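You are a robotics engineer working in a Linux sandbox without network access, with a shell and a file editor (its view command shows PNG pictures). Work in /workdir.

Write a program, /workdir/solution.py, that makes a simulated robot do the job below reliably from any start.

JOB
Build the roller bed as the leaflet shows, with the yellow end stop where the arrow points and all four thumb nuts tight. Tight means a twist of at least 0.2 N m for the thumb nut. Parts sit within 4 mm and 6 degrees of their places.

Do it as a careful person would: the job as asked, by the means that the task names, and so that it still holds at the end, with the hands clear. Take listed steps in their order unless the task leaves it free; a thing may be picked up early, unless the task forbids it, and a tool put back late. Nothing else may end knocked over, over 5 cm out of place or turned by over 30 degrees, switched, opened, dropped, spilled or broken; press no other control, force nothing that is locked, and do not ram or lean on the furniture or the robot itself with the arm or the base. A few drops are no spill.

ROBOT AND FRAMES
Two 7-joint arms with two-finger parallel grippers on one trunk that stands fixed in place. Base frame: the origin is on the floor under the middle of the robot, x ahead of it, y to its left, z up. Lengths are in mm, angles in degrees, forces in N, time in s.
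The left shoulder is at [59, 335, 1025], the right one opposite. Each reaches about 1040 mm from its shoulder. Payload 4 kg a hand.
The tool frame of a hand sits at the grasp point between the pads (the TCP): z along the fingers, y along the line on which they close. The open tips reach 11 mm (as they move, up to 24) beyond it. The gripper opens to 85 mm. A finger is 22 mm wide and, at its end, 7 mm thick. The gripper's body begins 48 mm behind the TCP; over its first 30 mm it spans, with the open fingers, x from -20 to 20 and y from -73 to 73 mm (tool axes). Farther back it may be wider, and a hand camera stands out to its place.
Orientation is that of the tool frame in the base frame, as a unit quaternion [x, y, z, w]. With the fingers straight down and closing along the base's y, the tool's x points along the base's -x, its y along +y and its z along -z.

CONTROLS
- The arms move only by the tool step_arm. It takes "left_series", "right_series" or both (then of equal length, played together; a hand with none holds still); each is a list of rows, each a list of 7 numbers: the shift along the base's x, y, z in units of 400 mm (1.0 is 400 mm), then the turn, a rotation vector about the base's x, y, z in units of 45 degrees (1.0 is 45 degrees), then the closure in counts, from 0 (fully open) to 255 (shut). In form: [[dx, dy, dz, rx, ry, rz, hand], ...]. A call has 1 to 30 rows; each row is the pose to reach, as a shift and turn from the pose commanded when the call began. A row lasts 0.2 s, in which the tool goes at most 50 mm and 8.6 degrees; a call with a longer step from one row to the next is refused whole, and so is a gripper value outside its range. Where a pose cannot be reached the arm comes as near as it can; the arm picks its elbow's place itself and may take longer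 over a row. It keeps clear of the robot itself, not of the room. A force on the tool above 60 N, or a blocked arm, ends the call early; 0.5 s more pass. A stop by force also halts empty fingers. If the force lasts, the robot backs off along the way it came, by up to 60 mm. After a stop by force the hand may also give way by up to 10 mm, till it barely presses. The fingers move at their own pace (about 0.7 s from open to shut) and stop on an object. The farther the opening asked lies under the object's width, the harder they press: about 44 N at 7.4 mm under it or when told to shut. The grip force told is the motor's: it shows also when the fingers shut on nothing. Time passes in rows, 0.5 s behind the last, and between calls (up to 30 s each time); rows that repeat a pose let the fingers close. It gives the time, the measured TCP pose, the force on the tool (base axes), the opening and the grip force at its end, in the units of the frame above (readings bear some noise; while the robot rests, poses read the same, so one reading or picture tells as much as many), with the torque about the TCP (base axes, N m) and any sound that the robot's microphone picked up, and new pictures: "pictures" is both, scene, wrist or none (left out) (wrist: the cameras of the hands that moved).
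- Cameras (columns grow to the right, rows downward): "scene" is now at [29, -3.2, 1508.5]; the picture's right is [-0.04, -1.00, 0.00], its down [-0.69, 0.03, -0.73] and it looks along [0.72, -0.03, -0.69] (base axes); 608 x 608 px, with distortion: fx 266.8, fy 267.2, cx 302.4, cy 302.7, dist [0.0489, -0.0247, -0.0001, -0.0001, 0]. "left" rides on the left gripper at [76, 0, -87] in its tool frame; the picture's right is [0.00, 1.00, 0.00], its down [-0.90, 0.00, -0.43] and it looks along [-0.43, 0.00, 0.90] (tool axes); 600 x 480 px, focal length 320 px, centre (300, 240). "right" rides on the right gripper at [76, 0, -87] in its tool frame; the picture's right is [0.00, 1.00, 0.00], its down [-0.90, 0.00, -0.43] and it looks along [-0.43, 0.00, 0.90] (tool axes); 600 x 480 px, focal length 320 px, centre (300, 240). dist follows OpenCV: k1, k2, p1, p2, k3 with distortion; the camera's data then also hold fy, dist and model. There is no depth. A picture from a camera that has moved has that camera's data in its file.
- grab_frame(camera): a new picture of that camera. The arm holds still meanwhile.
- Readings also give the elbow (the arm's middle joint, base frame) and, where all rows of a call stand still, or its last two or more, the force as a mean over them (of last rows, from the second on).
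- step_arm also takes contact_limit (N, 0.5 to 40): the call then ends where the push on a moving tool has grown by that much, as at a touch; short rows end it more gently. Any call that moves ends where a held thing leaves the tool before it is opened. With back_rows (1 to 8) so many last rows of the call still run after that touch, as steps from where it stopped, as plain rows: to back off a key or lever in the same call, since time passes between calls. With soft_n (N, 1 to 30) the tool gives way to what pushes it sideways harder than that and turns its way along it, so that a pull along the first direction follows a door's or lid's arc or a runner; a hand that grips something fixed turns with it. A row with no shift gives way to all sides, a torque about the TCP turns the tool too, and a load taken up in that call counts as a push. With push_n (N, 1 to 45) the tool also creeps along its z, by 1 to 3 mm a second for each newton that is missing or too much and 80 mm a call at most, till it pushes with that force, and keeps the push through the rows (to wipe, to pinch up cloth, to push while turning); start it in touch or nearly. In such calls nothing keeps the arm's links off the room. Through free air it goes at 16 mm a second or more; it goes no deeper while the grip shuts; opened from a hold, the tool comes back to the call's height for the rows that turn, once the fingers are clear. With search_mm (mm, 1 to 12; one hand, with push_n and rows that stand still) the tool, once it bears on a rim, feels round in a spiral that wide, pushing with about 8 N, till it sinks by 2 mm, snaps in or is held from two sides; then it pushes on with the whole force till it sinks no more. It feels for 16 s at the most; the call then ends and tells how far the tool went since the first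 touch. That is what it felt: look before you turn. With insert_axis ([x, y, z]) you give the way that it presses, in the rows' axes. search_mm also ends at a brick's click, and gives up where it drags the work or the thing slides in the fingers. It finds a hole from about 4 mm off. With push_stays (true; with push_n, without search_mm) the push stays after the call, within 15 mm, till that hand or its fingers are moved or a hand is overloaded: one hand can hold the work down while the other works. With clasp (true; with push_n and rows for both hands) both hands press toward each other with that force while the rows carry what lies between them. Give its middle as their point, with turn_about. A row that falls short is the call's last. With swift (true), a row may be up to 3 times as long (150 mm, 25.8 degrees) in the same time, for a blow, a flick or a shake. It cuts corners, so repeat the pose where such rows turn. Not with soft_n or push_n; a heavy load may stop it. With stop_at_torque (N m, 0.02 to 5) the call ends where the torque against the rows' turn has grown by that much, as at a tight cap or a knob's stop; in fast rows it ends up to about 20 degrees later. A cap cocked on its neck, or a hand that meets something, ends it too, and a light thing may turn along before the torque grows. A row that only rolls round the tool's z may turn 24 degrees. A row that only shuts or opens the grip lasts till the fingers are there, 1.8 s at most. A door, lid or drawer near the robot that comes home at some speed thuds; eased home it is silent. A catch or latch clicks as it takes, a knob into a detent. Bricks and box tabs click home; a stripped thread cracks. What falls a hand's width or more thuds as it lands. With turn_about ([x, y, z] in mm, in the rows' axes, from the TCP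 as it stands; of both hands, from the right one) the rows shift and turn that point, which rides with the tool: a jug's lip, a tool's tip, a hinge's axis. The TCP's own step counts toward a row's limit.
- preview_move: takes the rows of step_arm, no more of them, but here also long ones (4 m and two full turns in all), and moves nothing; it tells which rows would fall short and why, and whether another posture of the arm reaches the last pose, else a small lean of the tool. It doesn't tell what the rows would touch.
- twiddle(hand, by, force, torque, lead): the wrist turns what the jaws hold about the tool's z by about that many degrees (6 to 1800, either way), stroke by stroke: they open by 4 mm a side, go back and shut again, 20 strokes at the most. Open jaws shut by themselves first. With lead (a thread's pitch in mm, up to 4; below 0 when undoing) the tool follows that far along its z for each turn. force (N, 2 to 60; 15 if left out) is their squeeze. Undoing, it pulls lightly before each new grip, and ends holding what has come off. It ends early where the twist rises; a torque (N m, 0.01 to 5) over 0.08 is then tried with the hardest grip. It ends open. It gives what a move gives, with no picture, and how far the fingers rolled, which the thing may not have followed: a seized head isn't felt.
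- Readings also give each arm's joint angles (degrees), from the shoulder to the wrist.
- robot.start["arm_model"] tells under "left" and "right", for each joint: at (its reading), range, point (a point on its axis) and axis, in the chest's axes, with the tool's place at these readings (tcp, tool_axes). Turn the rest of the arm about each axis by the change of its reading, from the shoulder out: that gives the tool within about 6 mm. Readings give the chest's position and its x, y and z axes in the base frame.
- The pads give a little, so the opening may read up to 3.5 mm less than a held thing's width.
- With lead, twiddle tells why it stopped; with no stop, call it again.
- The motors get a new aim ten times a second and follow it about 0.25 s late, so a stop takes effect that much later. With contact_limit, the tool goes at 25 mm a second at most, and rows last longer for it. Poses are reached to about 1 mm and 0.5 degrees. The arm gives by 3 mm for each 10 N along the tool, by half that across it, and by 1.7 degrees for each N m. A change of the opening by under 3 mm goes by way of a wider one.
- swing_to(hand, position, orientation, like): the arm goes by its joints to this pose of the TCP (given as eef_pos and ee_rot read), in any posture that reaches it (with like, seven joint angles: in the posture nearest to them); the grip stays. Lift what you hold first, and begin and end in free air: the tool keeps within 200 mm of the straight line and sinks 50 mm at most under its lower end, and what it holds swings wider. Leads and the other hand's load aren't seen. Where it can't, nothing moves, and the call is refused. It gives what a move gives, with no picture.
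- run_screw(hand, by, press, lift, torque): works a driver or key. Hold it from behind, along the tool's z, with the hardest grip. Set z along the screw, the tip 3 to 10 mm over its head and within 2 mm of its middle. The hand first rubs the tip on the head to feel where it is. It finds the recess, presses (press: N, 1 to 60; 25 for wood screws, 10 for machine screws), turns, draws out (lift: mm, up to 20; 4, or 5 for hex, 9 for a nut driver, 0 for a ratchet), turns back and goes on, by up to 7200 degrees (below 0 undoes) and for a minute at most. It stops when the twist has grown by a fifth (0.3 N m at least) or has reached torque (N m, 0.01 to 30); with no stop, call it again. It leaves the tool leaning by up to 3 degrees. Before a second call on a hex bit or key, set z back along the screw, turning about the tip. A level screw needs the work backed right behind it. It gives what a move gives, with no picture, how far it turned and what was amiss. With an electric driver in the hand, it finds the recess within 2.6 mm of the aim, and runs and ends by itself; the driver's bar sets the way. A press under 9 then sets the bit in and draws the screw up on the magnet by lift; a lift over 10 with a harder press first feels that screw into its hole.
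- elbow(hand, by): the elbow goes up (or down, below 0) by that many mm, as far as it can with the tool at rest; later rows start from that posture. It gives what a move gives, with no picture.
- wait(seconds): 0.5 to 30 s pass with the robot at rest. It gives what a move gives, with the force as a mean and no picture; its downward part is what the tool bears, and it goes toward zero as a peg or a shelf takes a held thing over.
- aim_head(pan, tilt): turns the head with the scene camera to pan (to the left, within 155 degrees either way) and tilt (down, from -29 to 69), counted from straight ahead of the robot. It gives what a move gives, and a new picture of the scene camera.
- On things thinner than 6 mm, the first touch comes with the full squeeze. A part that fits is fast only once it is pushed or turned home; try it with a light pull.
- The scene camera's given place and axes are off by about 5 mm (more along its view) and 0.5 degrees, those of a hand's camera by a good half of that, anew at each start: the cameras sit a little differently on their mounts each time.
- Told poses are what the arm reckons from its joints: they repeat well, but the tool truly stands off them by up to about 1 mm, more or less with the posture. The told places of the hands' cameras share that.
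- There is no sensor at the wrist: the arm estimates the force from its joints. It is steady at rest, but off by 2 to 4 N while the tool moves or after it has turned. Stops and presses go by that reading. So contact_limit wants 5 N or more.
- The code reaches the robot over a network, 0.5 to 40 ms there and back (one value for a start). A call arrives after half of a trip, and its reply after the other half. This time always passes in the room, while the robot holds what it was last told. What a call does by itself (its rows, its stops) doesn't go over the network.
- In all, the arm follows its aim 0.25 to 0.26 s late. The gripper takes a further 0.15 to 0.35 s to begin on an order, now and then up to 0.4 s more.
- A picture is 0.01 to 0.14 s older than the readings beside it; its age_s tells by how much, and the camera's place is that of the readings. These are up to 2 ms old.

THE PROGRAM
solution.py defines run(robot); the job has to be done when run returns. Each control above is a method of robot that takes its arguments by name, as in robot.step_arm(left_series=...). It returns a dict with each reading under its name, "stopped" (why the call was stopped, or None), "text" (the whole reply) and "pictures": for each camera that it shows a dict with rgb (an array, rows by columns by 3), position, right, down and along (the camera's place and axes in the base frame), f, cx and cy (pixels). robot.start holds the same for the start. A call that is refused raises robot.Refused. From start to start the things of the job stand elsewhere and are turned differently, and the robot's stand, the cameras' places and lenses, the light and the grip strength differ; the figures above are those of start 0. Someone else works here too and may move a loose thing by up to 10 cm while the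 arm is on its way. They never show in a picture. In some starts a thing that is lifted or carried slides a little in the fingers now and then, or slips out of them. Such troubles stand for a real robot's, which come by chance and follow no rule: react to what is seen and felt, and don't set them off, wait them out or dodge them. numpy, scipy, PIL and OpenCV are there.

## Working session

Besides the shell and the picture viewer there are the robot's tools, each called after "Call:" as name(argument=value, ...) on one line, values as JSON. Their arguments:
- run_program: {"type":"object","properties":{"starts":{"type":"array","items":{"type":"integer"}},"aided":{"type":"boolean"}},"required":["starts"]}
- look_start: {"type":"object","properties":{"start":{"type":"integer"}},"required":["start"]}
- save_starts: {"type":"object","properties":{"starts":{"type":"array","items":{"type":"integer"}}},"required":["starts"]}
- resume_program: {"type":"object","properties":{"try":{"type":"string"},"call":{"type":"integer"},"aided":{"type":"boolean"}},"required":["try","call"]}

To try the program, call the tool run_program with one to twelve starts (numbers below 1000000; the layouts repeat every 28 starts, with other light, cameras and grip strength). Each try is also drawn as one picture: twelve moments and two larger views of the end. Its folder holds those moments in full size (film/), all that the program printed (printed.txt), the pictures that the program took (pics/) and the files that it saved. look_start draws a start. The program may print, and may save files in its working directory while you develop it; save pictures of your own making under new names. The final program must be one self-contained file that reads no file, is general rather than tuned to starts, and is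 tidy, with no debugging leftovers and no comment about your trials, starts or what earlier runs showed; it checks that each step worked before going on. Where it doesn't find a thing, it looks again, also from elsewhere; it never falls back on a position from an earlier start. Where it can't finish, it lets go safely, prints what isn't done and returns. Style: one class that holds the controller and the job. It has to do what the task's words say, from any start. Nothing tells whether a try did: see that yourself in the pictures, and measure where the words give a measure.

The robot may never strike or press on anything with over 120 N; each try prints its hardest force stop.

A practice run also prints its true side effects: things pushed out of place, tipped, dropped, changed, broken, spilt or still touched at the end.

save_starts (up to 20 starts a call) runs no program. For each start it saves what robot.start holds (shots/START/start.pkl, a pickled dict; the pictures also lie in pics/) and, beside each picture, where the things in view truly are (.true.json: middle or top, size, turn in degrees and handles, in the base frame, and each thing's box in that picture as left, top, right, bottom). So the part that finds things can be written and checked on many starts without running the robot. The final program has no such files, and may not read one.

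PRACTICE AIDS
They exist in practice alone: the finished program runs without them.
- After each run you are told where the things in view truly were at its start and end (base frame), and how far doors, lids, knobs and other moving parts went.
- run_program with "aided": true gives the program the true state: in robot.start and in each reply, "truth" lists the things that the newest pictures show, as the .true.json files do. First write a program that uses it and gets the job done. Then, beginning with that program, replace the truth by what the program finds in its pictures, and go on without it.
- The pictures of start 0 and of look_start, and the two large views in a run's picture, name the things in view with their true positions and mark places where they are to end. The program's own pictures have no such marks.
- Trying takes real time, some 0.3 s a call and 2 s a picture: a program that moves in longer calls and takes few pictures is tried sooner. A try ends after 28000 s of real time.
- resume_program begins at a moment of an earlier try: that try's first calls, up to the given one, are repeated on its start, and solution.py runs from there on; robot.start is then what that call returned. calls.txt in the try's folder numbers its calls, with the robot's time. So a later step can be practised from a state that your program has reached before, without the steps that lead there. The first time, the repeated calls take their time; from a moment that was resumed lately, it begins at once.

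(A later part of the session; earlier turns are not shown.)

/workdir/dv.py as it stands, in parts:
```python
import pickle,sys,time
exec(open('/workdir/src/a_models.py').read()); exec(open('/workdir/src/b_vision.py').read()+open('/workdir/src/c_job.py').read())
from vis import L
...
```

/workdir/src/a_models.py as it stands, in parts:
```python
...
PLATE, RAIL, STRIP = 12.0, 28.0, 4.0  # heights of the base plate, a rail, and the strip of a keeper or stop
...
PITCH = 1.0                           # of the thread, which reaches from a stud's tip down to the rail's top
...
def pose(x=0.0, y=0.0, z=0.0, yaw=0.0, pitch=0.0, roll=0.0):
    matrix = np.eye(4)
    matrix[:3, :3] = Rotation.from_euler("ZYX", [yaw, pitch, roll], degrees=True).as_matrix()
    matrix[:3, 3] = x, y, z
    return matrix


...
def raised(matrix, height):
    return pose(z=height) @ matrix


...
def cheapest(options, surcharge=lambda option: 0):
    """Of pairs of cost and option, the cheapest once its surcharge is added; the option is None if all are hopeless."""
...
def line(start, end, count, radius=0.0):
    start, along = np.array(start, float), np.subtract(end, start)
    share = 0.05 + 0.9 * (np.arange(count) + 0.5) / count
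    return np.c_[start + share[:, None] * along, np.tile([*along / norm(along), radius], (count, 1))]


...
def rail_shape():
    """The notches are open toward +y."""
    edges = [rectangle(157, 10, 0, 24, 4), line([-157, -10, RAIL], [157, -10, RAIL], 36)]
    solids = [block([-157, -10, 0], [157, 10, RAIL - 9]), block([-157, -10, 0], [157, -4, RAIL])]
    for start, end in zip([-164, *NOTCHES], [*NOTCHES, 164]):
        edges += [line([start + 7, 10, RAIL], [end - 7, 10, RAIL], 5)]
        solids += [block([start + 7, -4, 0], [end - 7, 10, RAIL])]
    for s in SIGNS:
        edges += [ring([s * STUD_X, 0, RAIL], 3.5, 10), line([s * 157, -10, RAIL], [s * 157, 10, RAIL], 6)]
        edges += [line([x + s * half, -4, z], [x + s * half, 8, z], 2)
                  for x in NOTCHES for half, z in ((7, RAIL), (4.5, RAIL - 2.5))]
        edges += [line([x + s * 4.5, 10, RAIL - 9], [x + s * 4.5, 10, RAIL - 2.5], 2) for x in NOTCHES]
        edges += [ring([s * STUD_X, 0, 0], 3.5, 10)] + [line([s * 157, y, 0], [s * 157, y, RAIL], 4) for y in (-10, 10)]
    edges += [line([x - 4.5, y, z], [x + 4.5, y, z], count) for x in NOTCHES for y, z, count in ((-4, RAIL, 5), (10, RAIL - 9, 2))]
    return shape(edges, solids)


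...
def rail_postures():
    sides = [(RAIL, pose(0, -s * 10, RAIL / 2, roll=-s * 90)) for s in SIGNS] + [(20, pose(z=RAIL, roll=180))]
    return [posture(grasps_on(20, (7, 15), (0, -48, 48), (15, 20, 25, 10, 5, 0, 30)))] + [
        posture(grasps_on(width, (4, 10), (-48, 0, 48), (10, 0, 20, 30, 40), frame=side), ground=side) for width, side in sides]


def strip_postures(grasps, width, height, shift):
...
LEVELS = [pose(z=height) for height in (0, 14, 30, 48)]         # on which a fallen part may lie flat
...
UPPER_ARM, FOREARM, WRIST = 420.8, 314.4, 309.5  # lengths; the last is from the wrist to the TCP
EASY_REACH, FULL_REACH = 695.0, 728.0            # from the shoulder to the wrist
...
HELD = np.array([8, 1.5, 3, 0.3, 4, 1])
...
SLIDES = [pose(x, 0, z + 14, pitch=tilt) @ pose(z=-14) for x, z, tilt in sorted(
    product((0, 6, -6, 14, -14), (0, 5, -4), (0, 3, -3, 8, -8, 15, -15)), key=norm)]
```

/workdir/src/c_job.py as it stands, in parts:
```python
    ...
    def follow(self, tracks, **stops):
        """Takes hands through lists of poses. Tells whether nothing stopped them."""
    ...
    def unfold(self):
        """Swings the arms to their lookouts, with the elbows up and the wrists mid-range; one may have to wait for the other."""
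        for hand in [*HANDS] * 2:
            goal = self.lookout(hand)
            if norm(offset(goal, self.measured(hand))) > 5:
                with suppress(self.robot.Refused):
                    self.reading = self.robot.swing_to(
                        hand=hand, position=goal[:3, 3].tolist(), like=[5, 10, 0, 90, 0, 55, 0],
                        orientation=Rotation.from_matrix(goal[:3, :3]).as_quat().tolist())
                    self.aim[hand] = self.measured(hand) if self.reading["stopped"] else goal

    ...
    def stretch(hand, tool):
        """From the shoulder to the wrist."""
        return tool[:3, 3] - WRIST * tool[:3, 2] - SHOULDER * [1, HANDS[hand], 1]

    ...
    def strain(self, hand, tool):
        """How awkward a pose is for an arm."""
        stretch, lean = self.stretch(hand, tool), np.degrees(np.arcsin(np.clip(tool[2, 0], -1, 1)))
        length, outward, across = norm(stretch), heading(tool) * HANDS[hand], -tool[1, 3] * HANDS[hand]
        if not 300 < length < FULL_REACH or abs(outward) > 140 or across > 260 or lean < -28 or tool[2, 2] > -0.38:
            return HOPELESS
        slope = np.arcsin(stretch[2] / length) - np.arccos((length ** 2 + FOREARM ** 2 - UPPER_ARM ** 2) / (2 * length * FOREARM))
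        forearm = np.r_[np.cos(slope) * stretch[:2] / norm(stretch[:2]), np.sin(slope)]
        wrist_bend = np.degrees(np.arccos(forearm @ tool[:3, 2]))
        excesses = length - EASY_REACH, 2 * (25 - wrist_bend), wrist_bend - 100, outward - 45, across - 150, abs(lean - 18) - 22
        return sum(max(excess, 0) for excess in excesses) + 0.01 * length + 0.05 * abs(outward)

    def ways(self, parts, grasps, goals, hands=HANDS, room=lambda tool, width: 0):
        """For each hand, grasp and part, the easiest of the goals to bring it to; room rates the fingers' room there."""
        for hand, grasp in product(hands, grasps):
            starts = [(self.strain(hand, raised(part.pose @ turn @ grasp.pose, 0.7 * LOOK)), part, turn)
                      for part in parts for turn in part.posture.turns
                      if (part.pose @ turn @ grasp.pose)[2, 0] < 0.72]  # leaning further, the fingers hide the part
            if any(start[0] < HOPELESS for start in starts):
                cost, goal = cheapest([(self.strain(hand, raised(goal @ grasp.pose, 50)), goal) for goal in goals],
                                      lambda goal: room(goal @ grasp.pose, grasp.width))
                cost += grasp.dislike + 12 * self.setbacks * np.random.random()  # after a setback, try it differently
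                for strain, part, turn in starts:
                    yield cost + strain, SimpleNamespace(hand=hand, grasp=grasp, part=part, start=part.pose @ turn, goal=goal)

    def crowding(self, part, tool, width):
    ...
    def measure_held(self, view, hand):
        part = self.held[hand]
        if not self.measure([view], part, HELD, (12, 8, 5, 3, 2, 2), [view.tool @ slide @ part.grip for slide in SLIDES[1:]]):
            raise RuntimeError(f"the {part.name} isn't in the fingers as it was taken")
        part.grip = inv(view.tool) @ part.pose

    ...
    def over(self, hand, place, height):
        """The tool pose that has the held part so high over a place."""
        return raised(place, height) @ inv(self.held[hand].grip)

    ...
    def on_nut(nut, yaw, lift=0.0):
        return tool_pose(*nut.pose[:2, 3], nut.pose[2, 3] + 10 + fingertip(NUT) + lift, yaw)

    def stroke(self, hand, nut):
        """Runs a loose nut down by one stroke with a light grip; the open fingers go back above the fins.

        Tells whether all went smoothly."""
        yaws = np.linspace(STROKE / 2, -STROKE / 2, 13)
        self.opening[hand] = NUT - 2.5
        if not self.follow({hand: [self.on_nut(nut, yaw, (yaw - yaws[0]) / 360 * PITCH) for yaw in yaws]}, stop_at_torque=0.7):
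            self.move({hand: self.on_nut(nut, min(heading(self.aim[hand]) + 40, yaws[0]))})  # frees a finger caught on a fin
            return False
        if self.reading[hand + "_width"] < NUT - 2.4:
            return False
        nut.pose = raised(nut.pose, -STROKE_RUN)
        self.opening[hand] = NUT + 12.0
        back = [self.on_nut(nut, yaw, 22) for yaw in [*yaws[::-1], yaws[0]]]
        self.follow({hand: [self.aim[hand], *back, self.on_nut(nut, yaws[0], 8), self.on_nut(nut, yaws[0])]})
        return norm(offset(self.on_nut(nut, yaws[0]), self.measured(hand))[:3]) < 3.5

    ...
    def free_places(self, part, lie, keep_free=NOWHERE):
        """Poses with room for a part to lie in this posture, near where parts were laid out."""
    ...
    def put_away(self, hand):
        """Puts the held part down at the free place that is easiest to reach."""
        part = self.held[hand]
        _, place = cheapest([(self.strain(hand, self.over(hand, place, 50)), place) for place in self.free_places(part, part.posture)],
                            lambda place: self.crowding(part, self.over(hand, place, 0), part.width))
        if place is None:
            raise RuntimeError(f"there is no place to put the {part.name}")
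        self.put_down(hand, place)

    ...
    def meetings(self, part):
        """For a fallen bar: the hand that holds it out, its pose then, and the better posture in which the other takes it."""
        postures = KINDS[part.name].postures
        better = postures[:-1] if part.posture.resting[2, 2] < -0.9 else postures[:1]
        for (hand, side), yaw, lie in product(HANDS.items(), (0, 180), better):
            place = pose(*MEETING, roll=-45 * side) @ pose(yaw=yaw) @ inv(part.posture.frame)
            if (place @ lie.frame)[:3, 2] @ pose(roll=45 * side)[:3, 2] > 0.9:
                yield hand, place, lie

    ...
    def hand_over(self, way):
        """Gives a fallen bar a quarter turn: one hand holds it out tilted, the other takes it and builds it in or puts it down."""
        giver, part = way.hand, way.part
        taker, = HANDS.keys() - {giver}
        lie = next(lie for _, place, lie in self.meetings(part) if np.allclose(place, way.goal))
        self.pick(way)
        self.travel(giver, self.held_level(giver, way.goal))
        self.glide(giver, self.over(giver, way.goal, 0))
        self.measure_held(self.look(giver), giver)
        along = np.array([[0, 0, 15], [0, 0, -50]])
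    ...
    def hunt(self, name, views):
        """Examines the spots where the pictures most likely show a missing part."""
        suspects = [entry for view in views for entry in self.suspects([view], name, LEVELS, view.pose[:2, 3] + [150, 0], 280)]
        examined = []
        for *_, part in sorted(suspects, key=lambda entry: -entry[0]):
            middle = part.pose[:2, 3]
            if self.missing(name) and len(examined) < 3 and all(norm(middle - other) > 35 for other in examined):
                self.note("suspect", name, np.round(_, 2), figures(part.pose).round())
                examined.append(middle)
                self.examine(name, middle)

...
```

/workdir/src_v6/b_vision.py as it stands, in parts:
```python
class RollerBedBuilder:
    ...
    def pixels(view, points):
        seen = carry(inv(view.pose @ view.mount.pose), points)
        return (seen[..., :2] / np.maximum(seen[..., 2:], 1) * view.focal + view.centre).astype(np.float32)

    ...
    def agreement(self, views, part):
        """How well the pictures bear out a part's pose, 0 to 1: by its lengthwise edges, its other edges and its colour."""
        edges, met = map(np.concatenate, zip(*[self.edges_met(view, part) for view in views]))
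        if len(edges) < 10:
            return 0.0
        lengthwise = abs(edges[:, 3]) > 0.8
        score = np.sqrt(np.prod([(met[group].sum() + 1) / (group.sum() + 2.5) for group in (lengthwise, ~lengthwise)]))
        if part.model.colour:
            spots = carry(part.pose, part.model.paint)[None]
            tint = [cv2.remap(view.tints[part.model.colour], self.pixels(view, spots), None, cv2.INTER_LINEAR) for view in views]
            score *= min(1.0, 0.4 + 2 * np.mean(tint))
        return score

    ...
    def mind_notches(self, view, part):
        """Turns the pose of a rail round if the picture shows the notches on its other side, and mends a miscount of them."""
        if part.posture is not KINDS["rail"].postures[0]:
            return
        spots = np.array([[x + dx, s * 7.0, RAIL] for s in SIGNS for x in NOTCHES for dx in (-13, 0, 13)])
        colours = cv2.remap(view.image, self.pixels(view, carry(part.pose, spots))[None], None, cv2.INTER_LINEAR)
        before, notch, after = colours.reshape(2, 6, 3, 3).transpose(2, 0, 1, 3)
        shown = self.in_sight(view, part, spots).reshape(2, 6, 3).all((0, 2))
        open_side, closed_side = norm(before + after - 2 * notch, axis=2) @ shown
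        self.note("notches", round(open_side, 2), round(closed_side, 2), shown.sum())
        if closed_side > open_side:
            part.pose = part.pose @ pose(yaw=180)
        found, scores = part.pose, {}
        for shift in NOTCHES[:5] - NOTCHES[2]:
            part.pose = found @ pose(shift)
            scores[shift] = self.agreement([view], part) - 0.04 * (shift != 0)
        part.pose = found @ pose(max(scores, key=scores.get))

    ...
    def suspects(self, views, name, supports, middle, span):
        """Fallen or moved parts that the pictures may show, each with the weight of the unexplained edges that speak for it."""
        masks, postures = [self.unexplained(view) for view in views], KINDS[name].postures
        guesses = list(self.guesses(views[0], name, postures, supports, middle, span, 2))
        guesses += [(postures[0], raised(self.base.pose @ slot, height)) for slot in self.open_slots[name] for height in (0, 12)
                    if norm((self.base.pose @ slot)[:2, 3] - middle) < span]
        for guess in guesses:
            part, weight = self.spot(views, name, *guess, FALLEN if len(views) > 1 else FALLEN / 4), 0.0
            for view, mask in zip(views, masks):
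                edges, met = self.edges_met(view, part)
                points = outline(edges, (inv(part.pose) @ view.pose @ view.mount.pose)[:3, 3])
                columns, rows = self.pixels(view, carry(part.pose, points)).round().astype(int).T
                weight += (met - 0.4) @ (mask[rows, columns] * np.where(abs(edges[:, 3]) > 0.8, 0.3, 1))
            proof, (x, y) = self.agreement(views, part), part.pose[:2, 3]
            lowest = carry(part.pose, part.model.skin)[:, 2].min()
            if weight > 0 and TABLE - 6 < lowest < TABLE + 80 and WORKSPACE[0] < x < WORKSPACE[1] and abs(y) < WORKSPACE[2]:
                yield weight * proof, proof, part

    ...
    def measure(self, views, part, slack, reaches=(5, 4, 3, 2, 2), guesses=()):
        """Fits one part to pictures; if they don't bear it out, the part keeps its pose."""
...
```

```bash
cd /workdir && python3 - <<'EOF'
def sub(f, pairs):
    s=open(f).read()
    for a,b in pairs:
        assert s.count(a)==1,(f,a)
        s=s.replace(a,b)
    open(f,'w').write(s)
sub('src/a_models.py',[
('''    edges += [line([x - 4.5, y, z], [x + 4.5, y, z], count) for x in NOTCHES for y, z, count in ((-4, RAIL, 5), (10, RAIL - 9, 2))]
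''','''    edges += [line([x - 4.5, y, z], [x + 4.5, y, z], count)
              for x in NOTCHES for y, z, count in ((-4, RAIL, 5), (10, RAIL - 9, 2))]
'''),
('''frame=side), ground=side) for width, side in sides]
''','''frame=side), ground=side)
        for width, side in sides]
''')])
sub('src/b_vision.py',[
('''self.pixels(view, spots), None, cv2.INTER_LINEAR) for view in views]
''','''self.pixels(view, spots), None, cv2.INTER_LINEAR)
                    for view in views]
'''),
('''"""Turns the pose of a rail round if the picture shows the notches on its other side, and mends a miscount of them."""''',
 '''"""Turns a rail's pose round if the picture shows the notches on its other side, and mends a miscount of them."""'''),
('''"""Fallen or moved parts that the pictures may show, each with the weight of the unexplained edges that speak for it."""''',
 '''"""Fallen or moved parts that the pictures may show, each weighed by the unexplained edges that speak for it."""'''),
('''        guesses += [(postures[0], raised(self.base.pose @ slot, height)) for slot in self.open_slots[name] for height in (0, 12)
                    if norm((self.base.pose @ slot)[:2, 3] - middle) < span]
''','''        guesses += [(postures[0], raised(self.base.pose @ slot, height)) for slot in self.open_slots[name]
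                    for height in (0, 12) if norm((self.base.pose @ slot)[:2, 3] - middle) < span]
''')])
sub('src/c_job.py',[
('''"""Swings the arms to their lookouts, with the elbows up and the wrists mid-range; one may have to wait for the other."""''',
 '''"""Swings the arms to their lookouts, elbows up and wrists mid-range; one may have to wait for the other."""'''),
('''        slope = np.arcsin(stretch[2] / length) - np.arccos((length ** 2 + FOREARM ** 2 - UPPER_ARM ** 2) / (2 * length * FOREARM))
''','''        droop = np.arccos((length ** 2 + FOREARM ** 2 - UPPER_ARM ** 2) / (2 * length * FOREARM))
        slope = np.arcsin(stretch[2] / length) - droop
'''),
('''        excesses = length - EASY_REACH, 2 * (25 - wrist_bend), wrist_bend - 100, outward - 45, across - 150, abs(lean - 18) - 22
''','''        excesses = (length - EASY_REACH, 2 * (25 - wrist_bend), wrist_bend - 100, outward - 45, across - 150,
                    abs(lean - 18) - 22)
'''),
('''                    yield cost + strain, SimpleNamespace(hand=hand, grasp=grasp, part=part, start=part.pose @ turn, goal=goal)
''','''                    way = SimpleNamespace(hand=hand, grasp=grasp, part=part, start=part.pose @ turn, goal=goal)
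                    yield cost + strain, way
'''),
('''        if not self.measure([view], part, HELD, (12, 8, 5, 3, 2, 2), [view.tool @ slide @ part.grip for slide in SLIDES[1:]]):
''','''        slid = [view.tool @ slide @ part.grip for slide in SLIDES[1:]]
        if not self.measure([view], part, HELD, (12, 8, 5, 3, 2, 2), slid):
'''),
('''        if not self.follow({hand: [self.on_nut(nut, yaw, (yaw - yaws[0]) / 360 * PITCH) for yaw in yaws]}, stop_at_torque=0.7):
''','''        down = [self.on_nut(nut, yaw, (yaw - yaws[0]) / 360 * PITCH) for yaw in yaws]
        if not self.follow({hand: down}, stop_at_torque=0.7):
'''),
('''        _, place = cheapest([(self.strain(hand, self.over(hand, place, 50)), place) for place in self.free_places(part, part.posture)],
''','''        places = self.free_places(part, part.posture)
        _, place = cheapest([(self.strain(hand, self.over(hand, place, 50)), place) for place in places],
'''),
('''"""For a fallen bar: the hand that holds it out, its pose then, and the better posture in which the other takes it."""''',
 '''"""For a fallen bar: the hand that holds it out, its pose then, and the posture in which the other takes it."""'''),
('''"""Gives a fallen bar a quarter turn: one hand holds it out tilted, the other takes it and builds it in or puts it down."""''',
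 '''"""Gives a fallen bar a quarter turn: one hand holds it out tilted, the other builds it in or puts it down."""'''),
('''        suspects = [entry for view in views for entry in self.suspects([view], name, LEVELS, view.pose[:2, 3] + [150, 0], 280)]
''','''        suspects = [entry for view in views
                    for entry in self.suspects([view], name, LEVELS, view.pose[:2, 3] + [150, 0], 280)]
''')])
EOF
rm -rf src_v7; cp -r src src_v7; python3 final.py; python3 -c "import solution; print(solution.run)"; rm -rf __pycache__; grep -H "measure rail 0\.[567]" runs/036_start1*/log.txt runs/033_start1*/log.txt | cut -d: -f1 | sort | uniq -c; grep -n -i "trial\|start [0-9]\|run [0-9]\|earlier\|debug\|TODO" solution.py
```

```text
1439 lines; longest 125 ; over 130: 0
<function run at 0x7f782e3140e0>
      4 runs/033_start130/log.txt
      1 runs/033_start131/log.txt
      1 runs/036_start135/log.txt
      2 runs/036_start139/log.txt
     14 runs/036_start140/log.txt
      2 runs/036_start142/log.txt
```

Call:
run_program(starts=[146,147,148,149,150,151,152,153,154,155,156,157])

```text
start 146: the program ran to its end; ended at 1442 s after 950 calls; force stops 0; side effects: none; picture: runs/038_start146/film.png
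truly, at the start (base frame, mm): roller bed base middle [691.0, -37.0, 769.0], turned -85.0 degrees; notched rail middle [746.0, 165.0, 754.0], turned -1.0 degrees; keeper strip middle [743.0, 232.0, 751.0], turned 2.0 degrees; notched rail middle [713.0, -241.0, 754.0], turned -2.0 degrees; keeper strip middle [695.0, -285.0, 751.0], turned 0.0 degrees; roller middle [562.0, 344.0, 759.0], turned -87.0 degrees; roller middle [622.0, 347.0, 759.0], turned -87.0 degrees; roller middle [682.0, 350.0, 759.0], turned -87.0 degrees; roller middle [577.0, -448.0, 759.0], turned -77.0 degrees; roller middle [636.0, -435.0, 759.0], turned -77.0 degrees; roller middle [694.0, -422.0, 759.0], turned -77.0 degrees; end stop middle [546.0, -121.0, 756.0], turned -101.0 degrees; thumb nut middle [835.0, 293.0, 749.0], turned -13.0 degrees; thumb nut middle [789.0, 393.0, 749.0], turned -32.0 degrees; thumb nut middle [887.0, -337.0, 749.0], turned 25.0 degrees; thumb nut middle [781.0, -401.0, 749.0], turned 25.0 degrees
truly, at the end (base frame, mm): roller bed base middle [648.0, -25.0, 769.0], turned -88.0 degrees; notched rail middle [573.0, -29.0, 766.0], turned -88.0 degrees; keeper strip middle [723.0, -22.0, 791.0], turned -88.0 degrees; notched rail middle [723.0, -22.0, 766.0], turned 92.0 degrees; keeper strip middle [573.0, -28.0, 791.0], turned 93.0 degrees; roller middle [648.0, -2.0, 775.0], turned 3.0 degrees; roller middle [644.0, 46.0, 775.0], turned 3.0 degrees; roller middle [642.0, 94.0, 775.0], turned 3.0 degrees; roller middle [648.0, -49.0, 775.0], turned -178.0 degrees; roller middle [651.0, -97.0, 775.0], turned -177.0 degrees; roller middle [652.0, -145.0, 775.0], turned -178.0 degrees; end stop middle [655.0, -170.0, 800.0], turned 2.0 degrees; thumb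 nut middle [716.0, 123.0, 793.0], turned -44.0 degrees; thumb nut middle [567.0, 117.0, 793.0], turned -91.0 degrees; thumb nut middle [729.0, -167.0, 797.0], turned -45.0 degrees; thumb nut middle [579.0, -173.0, 797.0], turned -39.0 degrees
Setback: the keeper slipped out of the fingers.
A nut is tight, with a twist of about 0.66 N m.
A nut is tight, with a twist of about 0.53 N m.
A nut is tight, with a twist of about 0.52 N m.
Setback: the nut isn't where it was.
A nut is tight, with a twist of about 0.54 N m.
The roller bed is built and its four nuts are tight.

start 147: the program ran to its end; ended at 1299 s after 831 calls; force stops 0; side effects: none; picture: runs/038_start147/film.png
truly, at the start (base frame, mm): roller bed base middle [698.0, -27.0, 769.0], turned -95.0 degrees; notched rail middle [741.0, 191.0, 754.0], turned 3.0 degrees; keeper strip middle [676.0, 242.0, 751.0], turned 0.0 degrees; notched rail middle [704.0, -227.0, 754.0], turned 0.0 degrees; keeper strip middle [723.0, -299.0, 751.0], turned 1.0 degrees; roller middle [561.0, 357.0, 759.0], turned -87.0 degrees; roller middle [621.0, 361.0, 759.0], turned -87.0 degrees; roller middle [681.0, 364.0, 759.0], turned -87.0 degrees; roller middle [565.0, -441.0, 759.0], turned -99.0 degrees; roller middle [624.0, -450.0, 759.0], turned -99.0 degrees; roller middle [683.0, -460.0, 759.0], turned -99.0 degrees; end stop middle [535.0, 6.0, 756.0], turned -92.0 degrees; thumb nut middle [895.0, 275.0, 749.0], turned -37.0 degrees; thumb nut middle [768.0, 397.0, 749.0], turned 32.0 degrees; thumb nut middle [770.0, -353.0, 749.0], turned -22.0 degrees; thumb nut middle [821.0, -346.0, 749.0], turned 19.0 degrees
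truly, at the end (base frame, mm): roller bed base middle [646.0, -9.0, 769.0], turned -93.0 degrees; notched rail middle [572.0, -4.0, 766.0], turned -93.0 degrees; keeper strip middle [572.0, -4.0, 791.0], turned -93.0 degrees; notched rail middle [722.0, -12.0, 766.0], turned 87.0 degrees; keeper strip middle [720.0, -12.0, 791.0], turned 87.0 degrees; roller middle [648.0, 15.0, 775.0], turned -3.0 degrees; roller middle [650.0, 63.0, 775.0], turned -3.0 degrees; roller middle [652.0, 111.0, 775.0], turned -3.0 degrees; roller middle [645.0, -32.0, 775.0], turned 177.0 degrees; roller middle [643.0, -80.0, 775.0], turned 177.0 degrees; roller middle [641.0, -128.0, 775.0], turned 177.0 degrees; end stop middle [639.0, -153.0, 800.0], turned -3.0 degrees; thumb nut middle [728.0, 132.0, 793.0], turned -55.0 degrees; thumb nut middle [579.0, 140.0, 793.0], turned -32.0 degrees; thumb nut middle [564.0, -150.0, 797.0], turned -67.0 degrees; thumb nut middle [714.0, -157.0, 797.0], turned -32.0 degrees
Setback: the nut isn't where it was.
A nut is tight, with a twist of about 0.51 N m.
A nut is tight, with a twist of about 0.56 N m.
A nut is tight, with a twist of about 0.45 N m.
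A nut is tight, with a twist of about 0.56 N m.
The roller bed is built and its four nuts are tight.

start 148: the program ran to its end; ended at 1461 s after 1003 calls; force stops 0; side effects: none; picture: runs/038_start148/film.png
truly, at the start (base frame, mm): roller bed base middle [692.0, -6.0, 769.0], turned -90.0 degrees; notched rail middle [700.0, 185.0, 754.0], turned 0.0 degrees; keeper strip middle [694.0, 233.0, 751.0], turned -1.0 degrees; notched rail middle [755.0, -214.0, 754.0], turned 5.0 degrees; keeper strip middle [675.0, -276.0, 751.0], turned 2.0 degrees; roller middle [573.0, 397.0, 759.0], turned -101.0 degrees; roller middle [632.0, 385.0, 759.0], turned -101.0 degrees; roller middle [691.0, 374.0, 759.0], turned -101.0 degrees; roller middle [570.0, -425.0, 759.0], turned -102.0 degrees; roller middle [629.0, -437.0, 759.0], turned -102.0 degrees; roller middle [688.0, -450.0, 759.0], turned -102.0 degrees; end stop middle [559.0, -7.0, 756.0], turned -79.0 degrees; thumb nut middle [813.0, 309.0, 749.0], turned -11.0 degrees; thumb nut middle [819.0, 382.0, 749.0], turned 28.0 degrees; thumb nut middle [773.0, -339.0, 749.0], turned 17.0 degrees; thumb nut middle [756.0, -430.0, 749.0], turned 15.0 degrees
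truly, at the end (base frame, mm): roller bed base middle [648.0, -8.0, 769.0], turned -90.0 degrees; notched rail middle [572.0, -8.0, 766.0], turned -90.0 degrees; keeper strip middle [722.0, -9.0, 791.0], turned -90.0 degrees; notched rail middle [723.0, -9.0, 766.0], turned 90.0 degrees; keeper strip middle [573.0, -9.0, 791.0], turned 90.0 degrees; roller middle [649.0, 63.0, 775.0], turned 0.0 degrees; roller middle [649.0, 111.0, 775.0], turned 0.0 degrees; roller middle [648.0, -129.0, 775.0], turned 0.0 degrees; roller middle [648.0, -33.0, 775.0], turned 180.0 degrees; roller middle [649.0, 16.0, 775.0], turned 180.0 degrees; roller middle [648.0, -80.0, 775.0], turned 180.0 degrees; end stop middle [647.0, -153.0, 800.0], turned 0.0 degrees; thumb nut middle [573.0, 137.0, 793.0], turned -47.0 degrees; thumb nut middle [723.0, 137.0, 793.0], turned -11.0 degrees; thumb nut middle [573.0, -153.0, 797.0], turned -7.0 degrees; thumb nut middle [723.0, -153.0, 797.0], turned -9.0 degrees
A nut is tight, with a twist of about 0.20 N m.
A nut is tight, with a twist of about 0.30 N m.
Setback: the nut isn't where it was.
A nut is tight, with a twist of about 0.34 N m.
A nut is tight, with a twist of about 0.33 N m.
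The roller bed is built and its four nuts are tight.

start 149: the program ran to its end; ended at 1484 s after 987 calls; force stops 0; side effects: none; picture: runs/038_start149/film.png
truly, at the start (base frame, mm): roller bed base middle [708.0, -23.0, 769.0], turned -85.0 degrees; notched rail middle [685.0, 185.0, 754.0], turned 2.0 degrees; keeper strip middle [778.0, 239.0, 751.0], turned -2.0 degrees; notched rail middle [718.0, -251.0, 754.0], turned 0.0 degrees; keeper strip middle [719.0, -289.0, 751.0], turned 0.0 degrees; roller middle [550.0, 371.0, 759.0], turned -81.0 degrees; roller middle [610.0, 381.0, 759.0], turned -81.0 degrees; roller middle [669.0, 391.0, 759.0], turned -81.0 degrees; roller middle [542.0, -397.0, 759.0], turned -91.0 degrees; roller middle [602.0, -398.0, 759.0], turned -91.0 degrees; roller middle [662.0, -399.0, 759.0], turned -91.0 degrees; end stop middle [560.0, 44.0, 756.0], turned -78.0 degrees; thumb nut middle [778.0, 302.0, 749.0], turned 6.0 degrees; thumb nut middle [744.0, 391.0, 749.0], turned 23.0 degrees; thumb nut middle [726.0, -337.0, 749.0], turned -17.0 degrees; thumb nut middle [792.0, -403.0, 749.0], turned 6.0 degrees
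truly, at the end (base frame, mm): roller bed base middle [645.0, -21.0, 769.0], turned -87.0 degrees; notched rail middle [571.0, -25.0, 766.0], turned -87.0 degrees; keeper strip middle [721.0, -16.0, 791.0], turned -87.0 degrees; notched rail middle [721.0, -16.0, 766.0], turned 93.0 degrees; keeper strip middle [570.0, -24.0, 791.0], turned 93.0 degrees; roller middle [646.0, 4.0, 775.0], turned 3.0 degrees; roller middle [641.0, 51.0, 775.0], turned 3.0 degrees; roller middle [639.0, 99.0, 775.0], turned 3.0 degrees; roller middle [647.0, -44.0, 775.0], turned -177.0 degrees; roller middle [650.0, -92.0, 775.0], turned -177.0 degrees; roller middle [652.0, -140.0, 775.0], turned -177.0 degrees; end stop middle [653.0, -165.0, 800.0], turned 3.0 degrees; thumb nut middle [713.0, 128.0, 793.0], turned -38.0 degrees; thumb nut middle [563.0, 120.0, 793.0], turned -14.0 degrees; thumb nut middle [578.0, -170.0, 797.0], turned -60.0 degrees; thumb nut middle [728.0, -162.0, 797.0], turned -48.0 degrees
Setback: the rail slipped out of the fingers.
Setback: the nut slipped out of the fingers.
A nut is tight, with a twist of about 0.49 N m.
A nut is tight, with a twist of about 0.49 N m.
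A nut is tight, with a twist of about 0.34 N m.
A nut is tight, with a twist of about 0.41 N m.
The roller bed is built and its four nuts are tight.

start 150: the program ran to its end; ended at 1262 s after 804 calls; force stops 0; side effects: none; picture: runs/038_start150/film.png
truly, at the start (base frame, mm): roller bed base middle [690.0, -14.0, 769.0], turned -88.0 degrees; notched rail middle [700.0, 185.0, 754.0], turned 0.0 degrees; keeper strip middle [725.0, 245.0, 751.0], turned 0.0 degrees; notched rail middle [688.0, -237.0, 754.0], turned 0.0 degrees; keeper strip middle [701.0, -288.0, 751.0], turned 1.0 degrees; roller middle [554.0, 407.0, 759.0], turned -98.0 degrees; roller middle [614.0, 399.0, 759.0], turned -98.0 degrees; roller middle [673.0, 391.0, 759.0], turned -98.0 degrees; roller middle [557.0, -460.0, 759.0], turned -72.0 degrees; roller middle [615.0, -442.0, 759.0], turned -72.0 degrees; roller middle [672.0, -424.0, 759.0], turned -72.0 degrees; end stop middle [529.0, -57.0, 756.0], turned -90.0 degrees; thumb nut middle [844.0, 309.0, 749.0], turned -2.0 degrees; thumb nut middle [824.0, 370.0, 749.0], turned -9.0 degrees; thumb nut middle [817.0, -359.0, 749.0], turned -16.0 degrees; thumb nut middle [783.0, -415.0, 749.0], turned -6.0 degrees
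truly, at the end (base frame, mm): roller bed base middle [650.0, -11.0, 769.0], turned -89.0 degrees; notched rail middle [574.0, -13.0, 766.0], turned -89.0 degrees; keeper strip middle [725.0, -10.0, 791.0], turned -89.0 degrees; notched rail middle [724.0, -10.0, 766.0], turned 91.0 degrees; keeper strip middle [574.0, -13.0, 791.0], turned 91.0 degrees; roller middle [650.0, 12.0, 775.0], turned 1.0 degrees; roller middle [648.0, 60.0, 775.0], turned 1.0 degrees; roller middle [647.0, 108.0, 775.0], turned 1.0 degrees; roller middle [648.0, -36.0, 775.0], turned -179.0 degrees; roller middle [651.0, -83.0, 775.0], turned -179.0 degrees; roller middle [652.0, -131.0, 775.0], turned -179.0 degrees; end stop middle [652.0, -156.0, 800.0], turned 1.0 degrees; thumb nut middle [722.0, 136.0, 793.0], turned -5.0 degrees; thumb nut middle [572.0, 132.0, 793.0], turned -59.0 degrees; thumb nut middle [728.0, -154.0, 797.0], turned -44.0 degrees; thumb nut middle [578.0, -158.0, 797.0], turned -52.0 degrees
A nut is tight, with a twist of about 0.51 N m.
A nut is tight, with a twist of about 0.56 N m.
A nut is tight, with a twist of about 0.52 N m.
A nut is tight, with a twist of about 0.54 N m.
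The roller bed is built and its four nuts are tight.

start 151: the program ran to its end; ended at 1448 s after 929 calls; force stops 0; side effects: none; picture: runs/038_start151/film.png
truly, at the start (base frame, mm): roller bed base middle [711.0, -31.0, 769.0], turned -85.0 degrees; notched rail middle [735.0, 176.0, 754.0], turned 1.0 degrees; keeper strip middle [677.0, 240.0, 751.0], turned 1.0 degrees; notched rail middle [699.0, -235.0, 754.0], turned -3.0 degrees; keeper strip middle [722.0, -299.0, 751.0], turned 0.0 degrees; roller middle [568.0, 357.0, 759.0], turned -62.0 degrees; roller middle [621.0, 385.0, 759.0], turned -62.0 degrees; roller middle [674.0, 413.0, 759.0], turned -62.0 degrees; roller middle [563.0, -425.0, 759.0], turned -100.0 degrees; roller middle [622.0, -435.0, 759.0], turned -100.0 degrees; roller middle [681.0, -445.0, 759.0], turned -100.0 degrees; end stop middle [540.0, -9.0, 756.0], turned -91.0 degrees; thumb nut middle [768.0, 303.0, 749.0], turned 13.0 degrees; thumb nut middle [798.0, 394.0, 749.0], turned 24.0 degrees; thumb nut middle [756.0, -354.0, 749.0], turned 9.0 degrees; thumb nut middle [847.0, -403.0, 749.0], turned 18.0 degrees
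truly, at the end (base frame, mm): roller bed base middle [648.0, -17.0, 769.0], turned -88.0 degrees; notched rail middle [573.0, -20.0, 766.0], turned -88.0 degrees; keeper strip middle [573.0, -20.0, 791.0], turned -88.0 degrees; notched rail middle [723.0, -14.0, 766.0], turned 92.0 degrees; keeper strip middle [723.0, -14.0, 791.0], turned 92.0 degrees; roller middle [648.0, 6.0, 775.0], turned 2.0 degrees; roller middle [645.0, 54.0, 775.0], turned 2.0 degrees; roller middle [643.0, 102.0, 775.0], turned 2.0 degrees; roller middle [649.0, -41.0, 775.0], turned -178.0 degrees; roller middle [652.0, -89.0, 775.0], turned -178.0 degrees; roller middle [654.0, -137.0, 775.0], turned -178.0 degrees; end stop middle [655.0, -163.0, 800.0], turned 2.0 degrees; thumb nut middle [567.0, 124.0, 793.0], turned -23.0 degrees; thumb nut middle [717.0, 131.0, 793.0], turned -14.0 degrees; thumb nut middle [579.0, -165.0, 797.0], turned -39.0 degrees; thumb nut middle [729.0, -159.0, 797.0], turned -20.0 degrees
Setback: the rail isn't where it was.
A nut is tight, with a twist of about 0.23 N m.
A nut is tight, with a twist of about 0.46 N m.
A nut is tight, with a twist of about 0.57 N m.
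A nut is tight, with a twist of about 0.29 N m.
The roller bed is built and its four nuts are tight.

start 152: the program ran to its end; ended at 1579 s after 962 calls; force stops 0; side effects: none; picture: runs/038_start152/film.png
truly, at the start (base frame, mm): roller bed base middle [695.0, -17.0, 769.0], turned -82.0 degrees; notched rail middle [700.0, 185.0, 754.0], turned 0.0 degrees; keeper strip middle [678.0, 244.0, 751.0], turned -1.0 degrees; notched rail middle [746.0, -232.0, 754.0], turned -2.0 degrees; keeper strip middle [704.0, -289.0, 751.0], turned 0.0 degrees; roller middle [572.0, 400.0, 759.0], turned -109.0 degrees; roller middle [629.0, 380.0, 759.0], turned -109.0 degrees; roller middle [685.0, 361.0, 759.0], turned -109.0 degrees; roller middle [552.0, -406.0, 759.0], turned -85.0 degrees; roller middle [612.0, -400.0, 759.0], turned -85.0 degrees; roller middle [671.0, -395.0, 759.0], turned -85.0 degrees; end stop middle [550.0, 54.0, 756.0], turned -93.0 degrees; thumb nut middle [804.0, 290.0, 749.0], turned -16.0 degrees; thumb nut middle [879.0, 298.0, 749.0], turned 29.0 degrees; thumb nut middle [738.0, -355.0, 749.0], turned 6.0 degrees; roller rest middle [629.0, 380.0, 745.0], turned -109.0 degrees
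truly, at the end (base frame, mm): roller bed base middle [648.0, -4.0, 769.0], turned -89.0 degrees; notched rail middle [573.0, -5.0, 766.0], turned -89.0 degrees; keeper strip middle [574.0, -4.0, 791.0], turned -89.0 degrees; notched rail middle [723.0, -4.0, 766.0], turned 91.0 degrees; keeper strip middle [722.0, -3.0, 791.0], turned 91.0 degrees; roller middle [647.0, 19.0, 775.0], turned 0.0 degrees; roller middle [648.0, 67.0, 775.0], turned 0.0 degrees; roller middle [647.0, 115.0, 775.0], turned 0.0 degrees; roller middle [649.0, -29.0, 775.0], turned -180.0 degrees; roller middle [649.0, -76.0, 775.0], turned -180.0 degrees; roller middle [649.0, -124.0, 775.0], turned -180.0 degrees; end stop middle [649.0, -150.0, 800.0], turned 1.0 degrees; thumb nut middle [572.0, 140.0, 793.0], turned -42.0 degrees; thumb nut middle [722.0, 142.0, 793.0], turned -2.0 degrees; thumb nut middle [575.0, -150.0, 797.0], turned -17.0 degrees; thumb nut middle [725.0, -148.0, 797.0], turned -22.0 degrees
Setback: the rail slipped out of the fingers.
Setback: there is no place to put the rail.
Setback: the roller slipped out of the fingers.
A nut is tight, with a twist of about 0.21 N m.
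A nut is tight, with a twist of about 0.23 N m.
A nut is tight, with a twist of about 0.36 N m.
A nut is tight, with a twist of about 0.27 N m.
The roller bed is built and its four nuts are tight.

start 153: the program ran to its end; ended at 1390 s after 899 calls; force stops 0; side effects: none; picture: runs/038_start153/film.png
truly, at the start (base frame, mm): roller bed base middle [698.0, -31.0, 769.0], turned -90.0 degrees; notched rail middle [748.0, 177.0, 754.0], turned 0.0 degrees; keeper strip middle [704.0, 221.0, 751.0], turned -1.0 degrees; notched rail middle [688.0, -238.0, 754.0], turned 4.0 degrees; keeper strip middle [683.0, -294.0, 751.0], turned 4.0 degrees; roller middle [554.0, 394.0, 759.0], turned -83.0 degrees; roller middle [613.0, 401.0, 759.0], turned -83.0 degrees; roller middle [673.0, 409.0, 759.0], turned -83.0 degrees; roller middle [562.0, -416.0, 759.0], turned -98.0 degrees; roller middle [622.0, -425.0, 759.0], turned -98.0 degrees; roller middle [681.0, -433.0, 759.0], turned -98.0 degrees; end stop middle [545.0, -67.0, 756.0], turned -86.0 degrees; thumb nut middle [845.0, 300.0, 749.0], turned 30.0 degrees; thumb nut middle [781.0, 279.0, 749.0], turned -6.0 degrees; thumb nut middle [815.0, -363.0, 749.0], turned 5.0 degrees; roller rest middle [622.0, -425.0, 745.0], turned -98.0 degrees
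truly, at the end (base frame, mm): roller bed base middle [647.0, -10.0, 769.0], turned -93.0 degrees; notched rail middle [572.0, -5.0, 766.0], turned -93.0 degrees; keeper strip middle [721.0, -14.0, 791.0], turned -93.0 degrees; notched rail middle [722.0, -14.0, 766.0], turned 87.0 degrees; keeper strip middle [573.0, -5.0, 791.0], turned 87.0 degrees; roller middle [649.0, 14.0, 775.0], turned -3.0 degrees; roller middle [651.0, 62.0, 775.0], turned -3.0 degrees; roller middle [654.0, 110.0, 775.0], turned -3.0 degrees; roller middle [646.0, -33.0, 775.0], turned 177.0 degrees; roller middle [643.0, -81.0, 775.0], turned 177.0 degrees; roller middle [641.0, -129.0, 775.0], turned 177.0 degrees; end stop middle [638.0, -154.0, 800.0], turned -3.0 degrees; thumb nut middle [730.0, 131.0, 793.0], turned -12.0 degrees; thumb nut middle [580.0, 139.0, 793.0], turned -43.0 degrees; thumb nut middle [714.0, -159.0, 797.0], turned -34.0 degrees; thumb nut middle [564.0, -151.0, 797.0], turned -69.0 degrees
Setback: the roller slipped out of the fingers.
A nut is tight, with a twist of about 0.55 N m.
A nut is tight, with a twist of about 0.50 N m.
A nut is tight, with a twist of about 0.54 N m.
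A nut is tight, with a twist of about 0.39 N m.
The roller bed is built and its four nuts are tight.

start 154: the program ran to its end; ended at 1333 s after 844 calls; force stops 0; side effects: none; picture: runs/038_start154/film.png
truly, at the start (base frame, mm): roller bed base middle [697.0, -18.0, 769.0], turned -81.0 degrees; notched rail middle [700.0, 185.0, 754.0], turned 0.0 degrees; keeper strip middle [680.0, 238.0, 751.0], turned 5.0 degrees; notched rail middle [762.0, -231.0, 754.0], turned 1.0 degrees; keeper strip middle [760.0, -281.0, 751.0], turned 2.0 degrees; roller middle [549.0, 379.0, 759.0], turned -96.0 degrees; roller middle [608.0, 372.0, 759.0], turned -96.0 degrees; roller middle [668.0, 365.0, 759.0], turned -96.0 degrees; roller middle [559.0, -428.0, 759.0], turned -98.0 degrees; roller middle [618.0, -437.0, 759.0], turned -98.0 degrees; roller middle [678.0, -445.0, 759.0], turned -98.0 degrees; end stop middle [551.0, -58.0, 756.0], turned -89.0 degrees; thumb nut middle [772.0, 304.0, 749.0], turned -6.0 degrees; thumb nut middle [775.0, 363.0, 749.0], turned -27.0 degrees; thumb nut middle [788.0, -339.0, 749.0], turned 19.0 degrees; thumb nut middle [898.0, -402.0, 749.0], turned 26.0 degrees
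truly, at the end (base frame, mm): roller bed base middle [650.0, -5.0, 769.0], turned -89.0 degrees; notched rail middle [575.0, -6.0, 766.0], turned -89.0 degrees; keeper strip middle [575.0, -5.0, 791.0], turned -89.0 degrees; notched rail middle [725.0, -4.0, 766.0], turned 91.0 degrees; keeper strip middle [725.0, -3.0, 791.0], turned 91.0 degrees; roller middle [650.0, 19.0, 775.0], turned 1.0 degrees; roller middle [650.0, 67.0, 775.0], turned 1.0 degrees; roller middle [649.0, 115.0, 775.0], turned 1.0 degrees; roller middle [652.0, -29.0, 775.0], turned -179.0 degrees; roller middle [651.0, -77.0, 775.0], turned -179.0 degrees; roller middle [652.0, -125.0, 775.0], turned -179.0 degrees; end stop middle [653.0, -149.0, 800.0], turned 1.0 degrees; thumb nut middle [722.0, 141.0, 793.0], turned -31.0 degrees; thumb nut middle [572.0, 139.0, 793.0], turned -64.0 degrees; thumb nut middle [577.0, -151.0, 797.0], turned -24.0 degrees; thumb nut middle [727.0, -149.0, 797.0], turned -24.0 degrees
Setback: the stop slipped out of the fingers.
A nut is tight, with a twist of about 0.49 N m.
A nut is tight, with a twist of about 0.44 N m.
A nut is tight, with a twist of about 0.46 N m.
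A nut is tight, with a twist of about 0.53 N m.
The roller bed is built and its four nuts are tight.

start 155: the program ran to its end; ended at 1303 s after 855 calls; force stops 0; side effects: none; picture: runs/038_start155/film.png
truly, at the start (base frame, mm): roller bed base middle [692.0, -12.0, 769.0], turned -94.0 degrees; notched rail middle [682.0, 189.0, 754.0], turned 0.0 degrees; keeper strip middle [720.0, 250.0, 751.0], turned 0.0 degrees; notched rail middle [801.0, -226.0, 754.0], turned 6.0 degrees; keeper strip middle [681.0, -294.0, 751.0], turned 3.0 degrees; roller middle [548.0, 381.0, 759.0], turned -94.0 degrees; roller middle [608.0, 377.0, 759.0], turned -94.0 degrees; roller middle [668.0, 373.0, 759.0], turned -94.0 degrees; roller middle [557.0, -460.0, 759.0], turned -87.0 degrees; roller middle [617.0, -456.0, 759.0], turned -87.0 degrees; roller middle [677.0, -453.0, 759.0], turned -87.0 degrees; end stop middle [550.0, -85.0, 756.0], turned -94.0 degrees; thumb nut middle [726.0, 305.0, 749.0], turned 31.0 degrees; thumb nut middle [806.0, 362.0, 749.0], turned -15.0 degrees; thumb nut middle [876.0, -338.0, 749.0], turned 31.0 degrees; thumb nut middle [750.0, -408.0, 749.0], turned -34.0 degrees
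truly, at the end (base frame, mm): roller bed base middle [649.0, -7.0, 769.0], turned -92.0 degrees; notched rail middle [574.0, -4.0, 766.0], turned -92.0 degrees; keeper strip middle [723.0, -11.0, 791.0], turned -92.0 degrees; notched rail middle [724.0, -10.0, 766.0], turned 88.0 degrees; keeper strip middle [574.0, -4.0, 791.0], turned 88.0 degrees; roller middle [651.0, 18.0, 775.0], turned -2.0 degrees; roller middle [652.0, 65.0, 775.0], turned -2.0 degrees; roller middle [654.0, 112.0, 775.0], turned -2.0 degrees; roller middle [648.0, -31.0, 775.0], turned 178.0 degrees; roller middle [647.0, -79.0, 775.0], turned 178.0 degrees; roller middle [645.0, -127.0, 775.0], turned 178.0 degrees; end stop middle [643.0, -153.0, 800.0], turned -2.0 degrees; thumb nut middle [579.0, 140.0, 793.0], turned -5.0 degrees; thumb nut middle [729.0, 135.0, 793.0], turned -79.0 degrees; thumb nut middle [718.0, -155.0, 797.0], turned -39.0 degrees; thumb nut middle [568.0, -149.0, 797.0], turned -78.0 degrees
A nut is tight, with a twist of about 0.53 N m.
A nut is tight, with a twist of about 0.49 N m.
A nut is tight, with a twist of about 0.52 N m.
A nut is tight, with a twist of about 0.55 N m.
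The roller bed is built and its four nuts are tight.

start 156: the program ran to its end; ended at 1403 s after 926 calls; force stops 0; side effects: none; picture: runs/038_start156/film.png
truly, at the start (base frame, mm): roller bed base middle [715.0, -30.0, 769.0], turned -86.0 degrees; notched rail middle [701.0, 187.0, 754.0], turned -4.0 degrees; keeper strip middle [700.0, 237.0, 751.0], turned 0.0 degrees; notched rail middle [677.0, -248.0, 754.0], turned -1.0 degrees; keeper strip middle [700.0, -287.0, 751.0], turned 0.0 degrees; roller middle [572.0, 378.0, 759.0], turned -79.0 degrees; roller middle [631.0, 390.0, 759.0], turned -79.0 degrees; roller middle [690.0, 401.0, 759.0], turned -79.0 degrees; roller middle [545.0, -432.0, 759.0], turned -89.0 degrees; roller middle [605.0, -431.0, 759.0], turned -89.0 degrees; roller middle [665.0, -430.0, 759.0], turned -89.0 degrees; end stop middle [543.0, -26.0, 756.0], turned -79.0 degrees; thumb nut middle [757.0, 297.0, 749.0], turned -26.0 degrees; thumb nut middle [761.0, 362.0, 749.0], turned -32.0 degrees; thumb nut middle [848.0, -341.0, 749.0], turned -7.0 degrees; thumb nut middle [825.0, -402.0, 749.0], turned 6.0 degrees
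truly, at the end (base frame, mm): roller bed base middle [648.0, -19.0, 769.0], turned -88.0 degrees; notched rail middle [572.0, -21.0, 766.0], turned -88.0 degrees; keeper strip middle [723.0, -16.0, 791.0], turned -88.0 degrees; notched rail middle [723.0, -16.0, 766.0], turned 92.0 degrees; keeper strip middle [573.0, -21.0, 791.0], turned 92.0 degrees; roller middle [648.0, 5.0, 775.0], turned 2.0 degrees; roller middle [646.0, 53.0, 775.0], turned 2.0 degrees; roller middle [643.0, 101.0, 775.0], turned 2.0 degrees; roller middle [649.0, -43.0, 775.0], turned -178.0 degrees; roller middle [650.0, -90.0, 775.0], turned -178.0 degrees; roller middle [652.0, -138.0, 775.0], turned -178.0 degrees; end stop middle [653.0, -163.0, 800.0], turned 2.0 degrees; thumb nut middle [568.0, 123.0, 793.0], turned -52.0 degrees; thumb nut middle [718.0, 128.0, 793.0], turned -77.0 degrees; thumb nut middle [727.0, -162.0, 797.0], turned -34.0 degrees; thumb nut middle [577.0, -166.0, 797.0], turned -19.0 degrees
Setback: the keeper isn't where it was.
A nut is tight, with a twist of about 0.39 N m.
A nut is tight, with a twist of about 0.38 N m.
A nut is tight, with a twist of about 0.46 N m.
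A nut is tight, with a twist of about 0.28 N m.
The roller bed is built and its four nuts are tight.

start 157: the program ran to its end; ended at 1280 s after 819 calls; force stops 0; side effects: none; picture: runs/038_start157/film.png
truly, at the start (base frame, mm): roller bed base middle [699.0, -11.0, 769.0], turned -93.0 degrees; notched rail middle [692.0, 197.0, 754.0], turned 0.0 degrees; keeper strip middle [716.0, 235.0, 751.0], turned -1.0 degrees; notched rail middle [687.0, -214.0, 754.0], turned 3.0 degrees; keeper strip middle [711.0, -287.0, 751.0], turned -6.0 degrees; roller middle [553.0, 390.0, 759.0], turned -75.0 degrees; roller middle [611.0, 405.0, 759.0], turned -75.0 degrees; roller middle [669.0, 420.0, 759.0], turned -75.0 degrees; roller middle [580.0, -481.0, 759.0], turned -53.0 degrees; roller middle [628.0, -445.0, 759.0], turned -53.0 degrees; roller middle [676.0, -410.0, 759.0], turned -53.0 degrees; end stop middle [574.0, 65.0, 756.0], turned -91.0 degrees; thumb nut middle [742.0, 285.0, 749.0], turned 23.0 degrees; thumb nut middle [860.0, 323.0, 749.0], turned -8.0 degrees; thumb nut middle [829.0, -355.0, 749.0], turned -16.0 degrees; thumb nut middle [768.0, -435.0, 749.0], turned 6.0 degrees
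truly, at the end (base frame, mm): roller bed base middle [647.0, -4.0, 769.0], turned -92.0 degrees; notched rail middle [572.0, -2.0, 766.0], turned -92.0 degrees; keeper strip middle [722.0, -7.0, 791.0], turned -92.0 degrees; notched rail middle [722.0, -7.0, 766.0], turned 88.0 degrees; keeper strip middle [572.0, -2.0, 791.0], turned 88.0 degrees; roller middle [649.0, 20.0, 775.0], turned -2.0 degrees; roller middle [649.0, 67.0, 775.0], turned -2.0 degrees; roller middle [650.0, 115.0, 775.0], turned -2.0 degrees; roller middle [646.0, -28.0, 775.0], turned 178.0 degrees; roller middle [645.0, -76.0, 775.0], turned 178.0 degrees; roller middle [643.0, -124.0, 775.0], turned 178.0 degrees; end stop middle [642.0, -149.0, 800.0], turned -2.0 degrees; thumb nut middle [577.0, 143.0, 793.0], turned -40.0 degrees; thumb nut middle [727.0, 138.0, 793.0], turned -47.0 degrees; thumb nut middle [718.0, -151.0, 797.0], turned -85.0 degrees; thumb nut middle [568.0, -147.0, 797.0], turned -70.0 degrees
A nut is tight, with a twist of about 0.54 N m.
A nut is tight, with a twist of about 0.41 N m.
A nut is tight, with a twist of about 0.66 N m.
A nut is tight, with a twist of about 0.45 N m.
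The roller bed is built and its four nuts are tight.
```

```bash
cd /workdir && ls runs/038_start148 runs/038_start148/film | head -40; python3 -c "
import cv2
print(cv2.imread('runs/038_start148/film.png').shape)"; cat t22.py | head -30
```

```text
runs/038_start148:
calls.txt
film
film.png
pics
printed.txt
solution.py

runs/038_start148/film:
00_0s.png
01_62s.png
02_98s.png
03_166s.png
04_232s.png
05_361s.png
06_497s.png
07_730s.png
08_853s.png
09_1061s.png
10_1239s.png
11_1461s.png
(1000, 1280, 3)
import re,sys,glob,numpy as np
for d in sorted(glob.glob('runs/'+sys.argv[1])):
    L=open(d+'/log.txt').read().split('\n')
    for i,l in enumerate(L):
        if ' twists ' in l:
            k=i-1; rows=[]
            while ' grip ' not in L[k]:
                m=re.search(r'e\[([^\]]*)\].* T\[([^\]]*)\] w([\d.]+)',L[k]); rows.append((float(m[1].split()[3]),float(m[2].split(',')[2]),float(m[3]))); k-=1
            rows=np.array(rows[::-1]); t=(rows[:,1]+rows[:,0]/1.7)/2
            tail=' '.join(L[i:i+3]); tail=tail[tail.index(']')+1:].split()[:4]
            if tail[-1]=='TIGHT':
                print(d[-3:],l.split()[0],len(t),*tail,'t',' '.join('%d'%round(100*x) for x in t[-11:]),'| w',' '.join('%d'%round(10*(x-25)) for x in rows[-5:,2]))
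            else: print(d[-3:],l.split()[0],len(t),*tail,'wrange',round(np.ptp(rows[3:,2]),1))
    print(' stops:',[l.split()[0] for l in L if 'torque grew' in l or 'left the tool' in l or 'blocked' in l], 'gaps',[l.split()[3] for l in L if ' gap ' in l])
```

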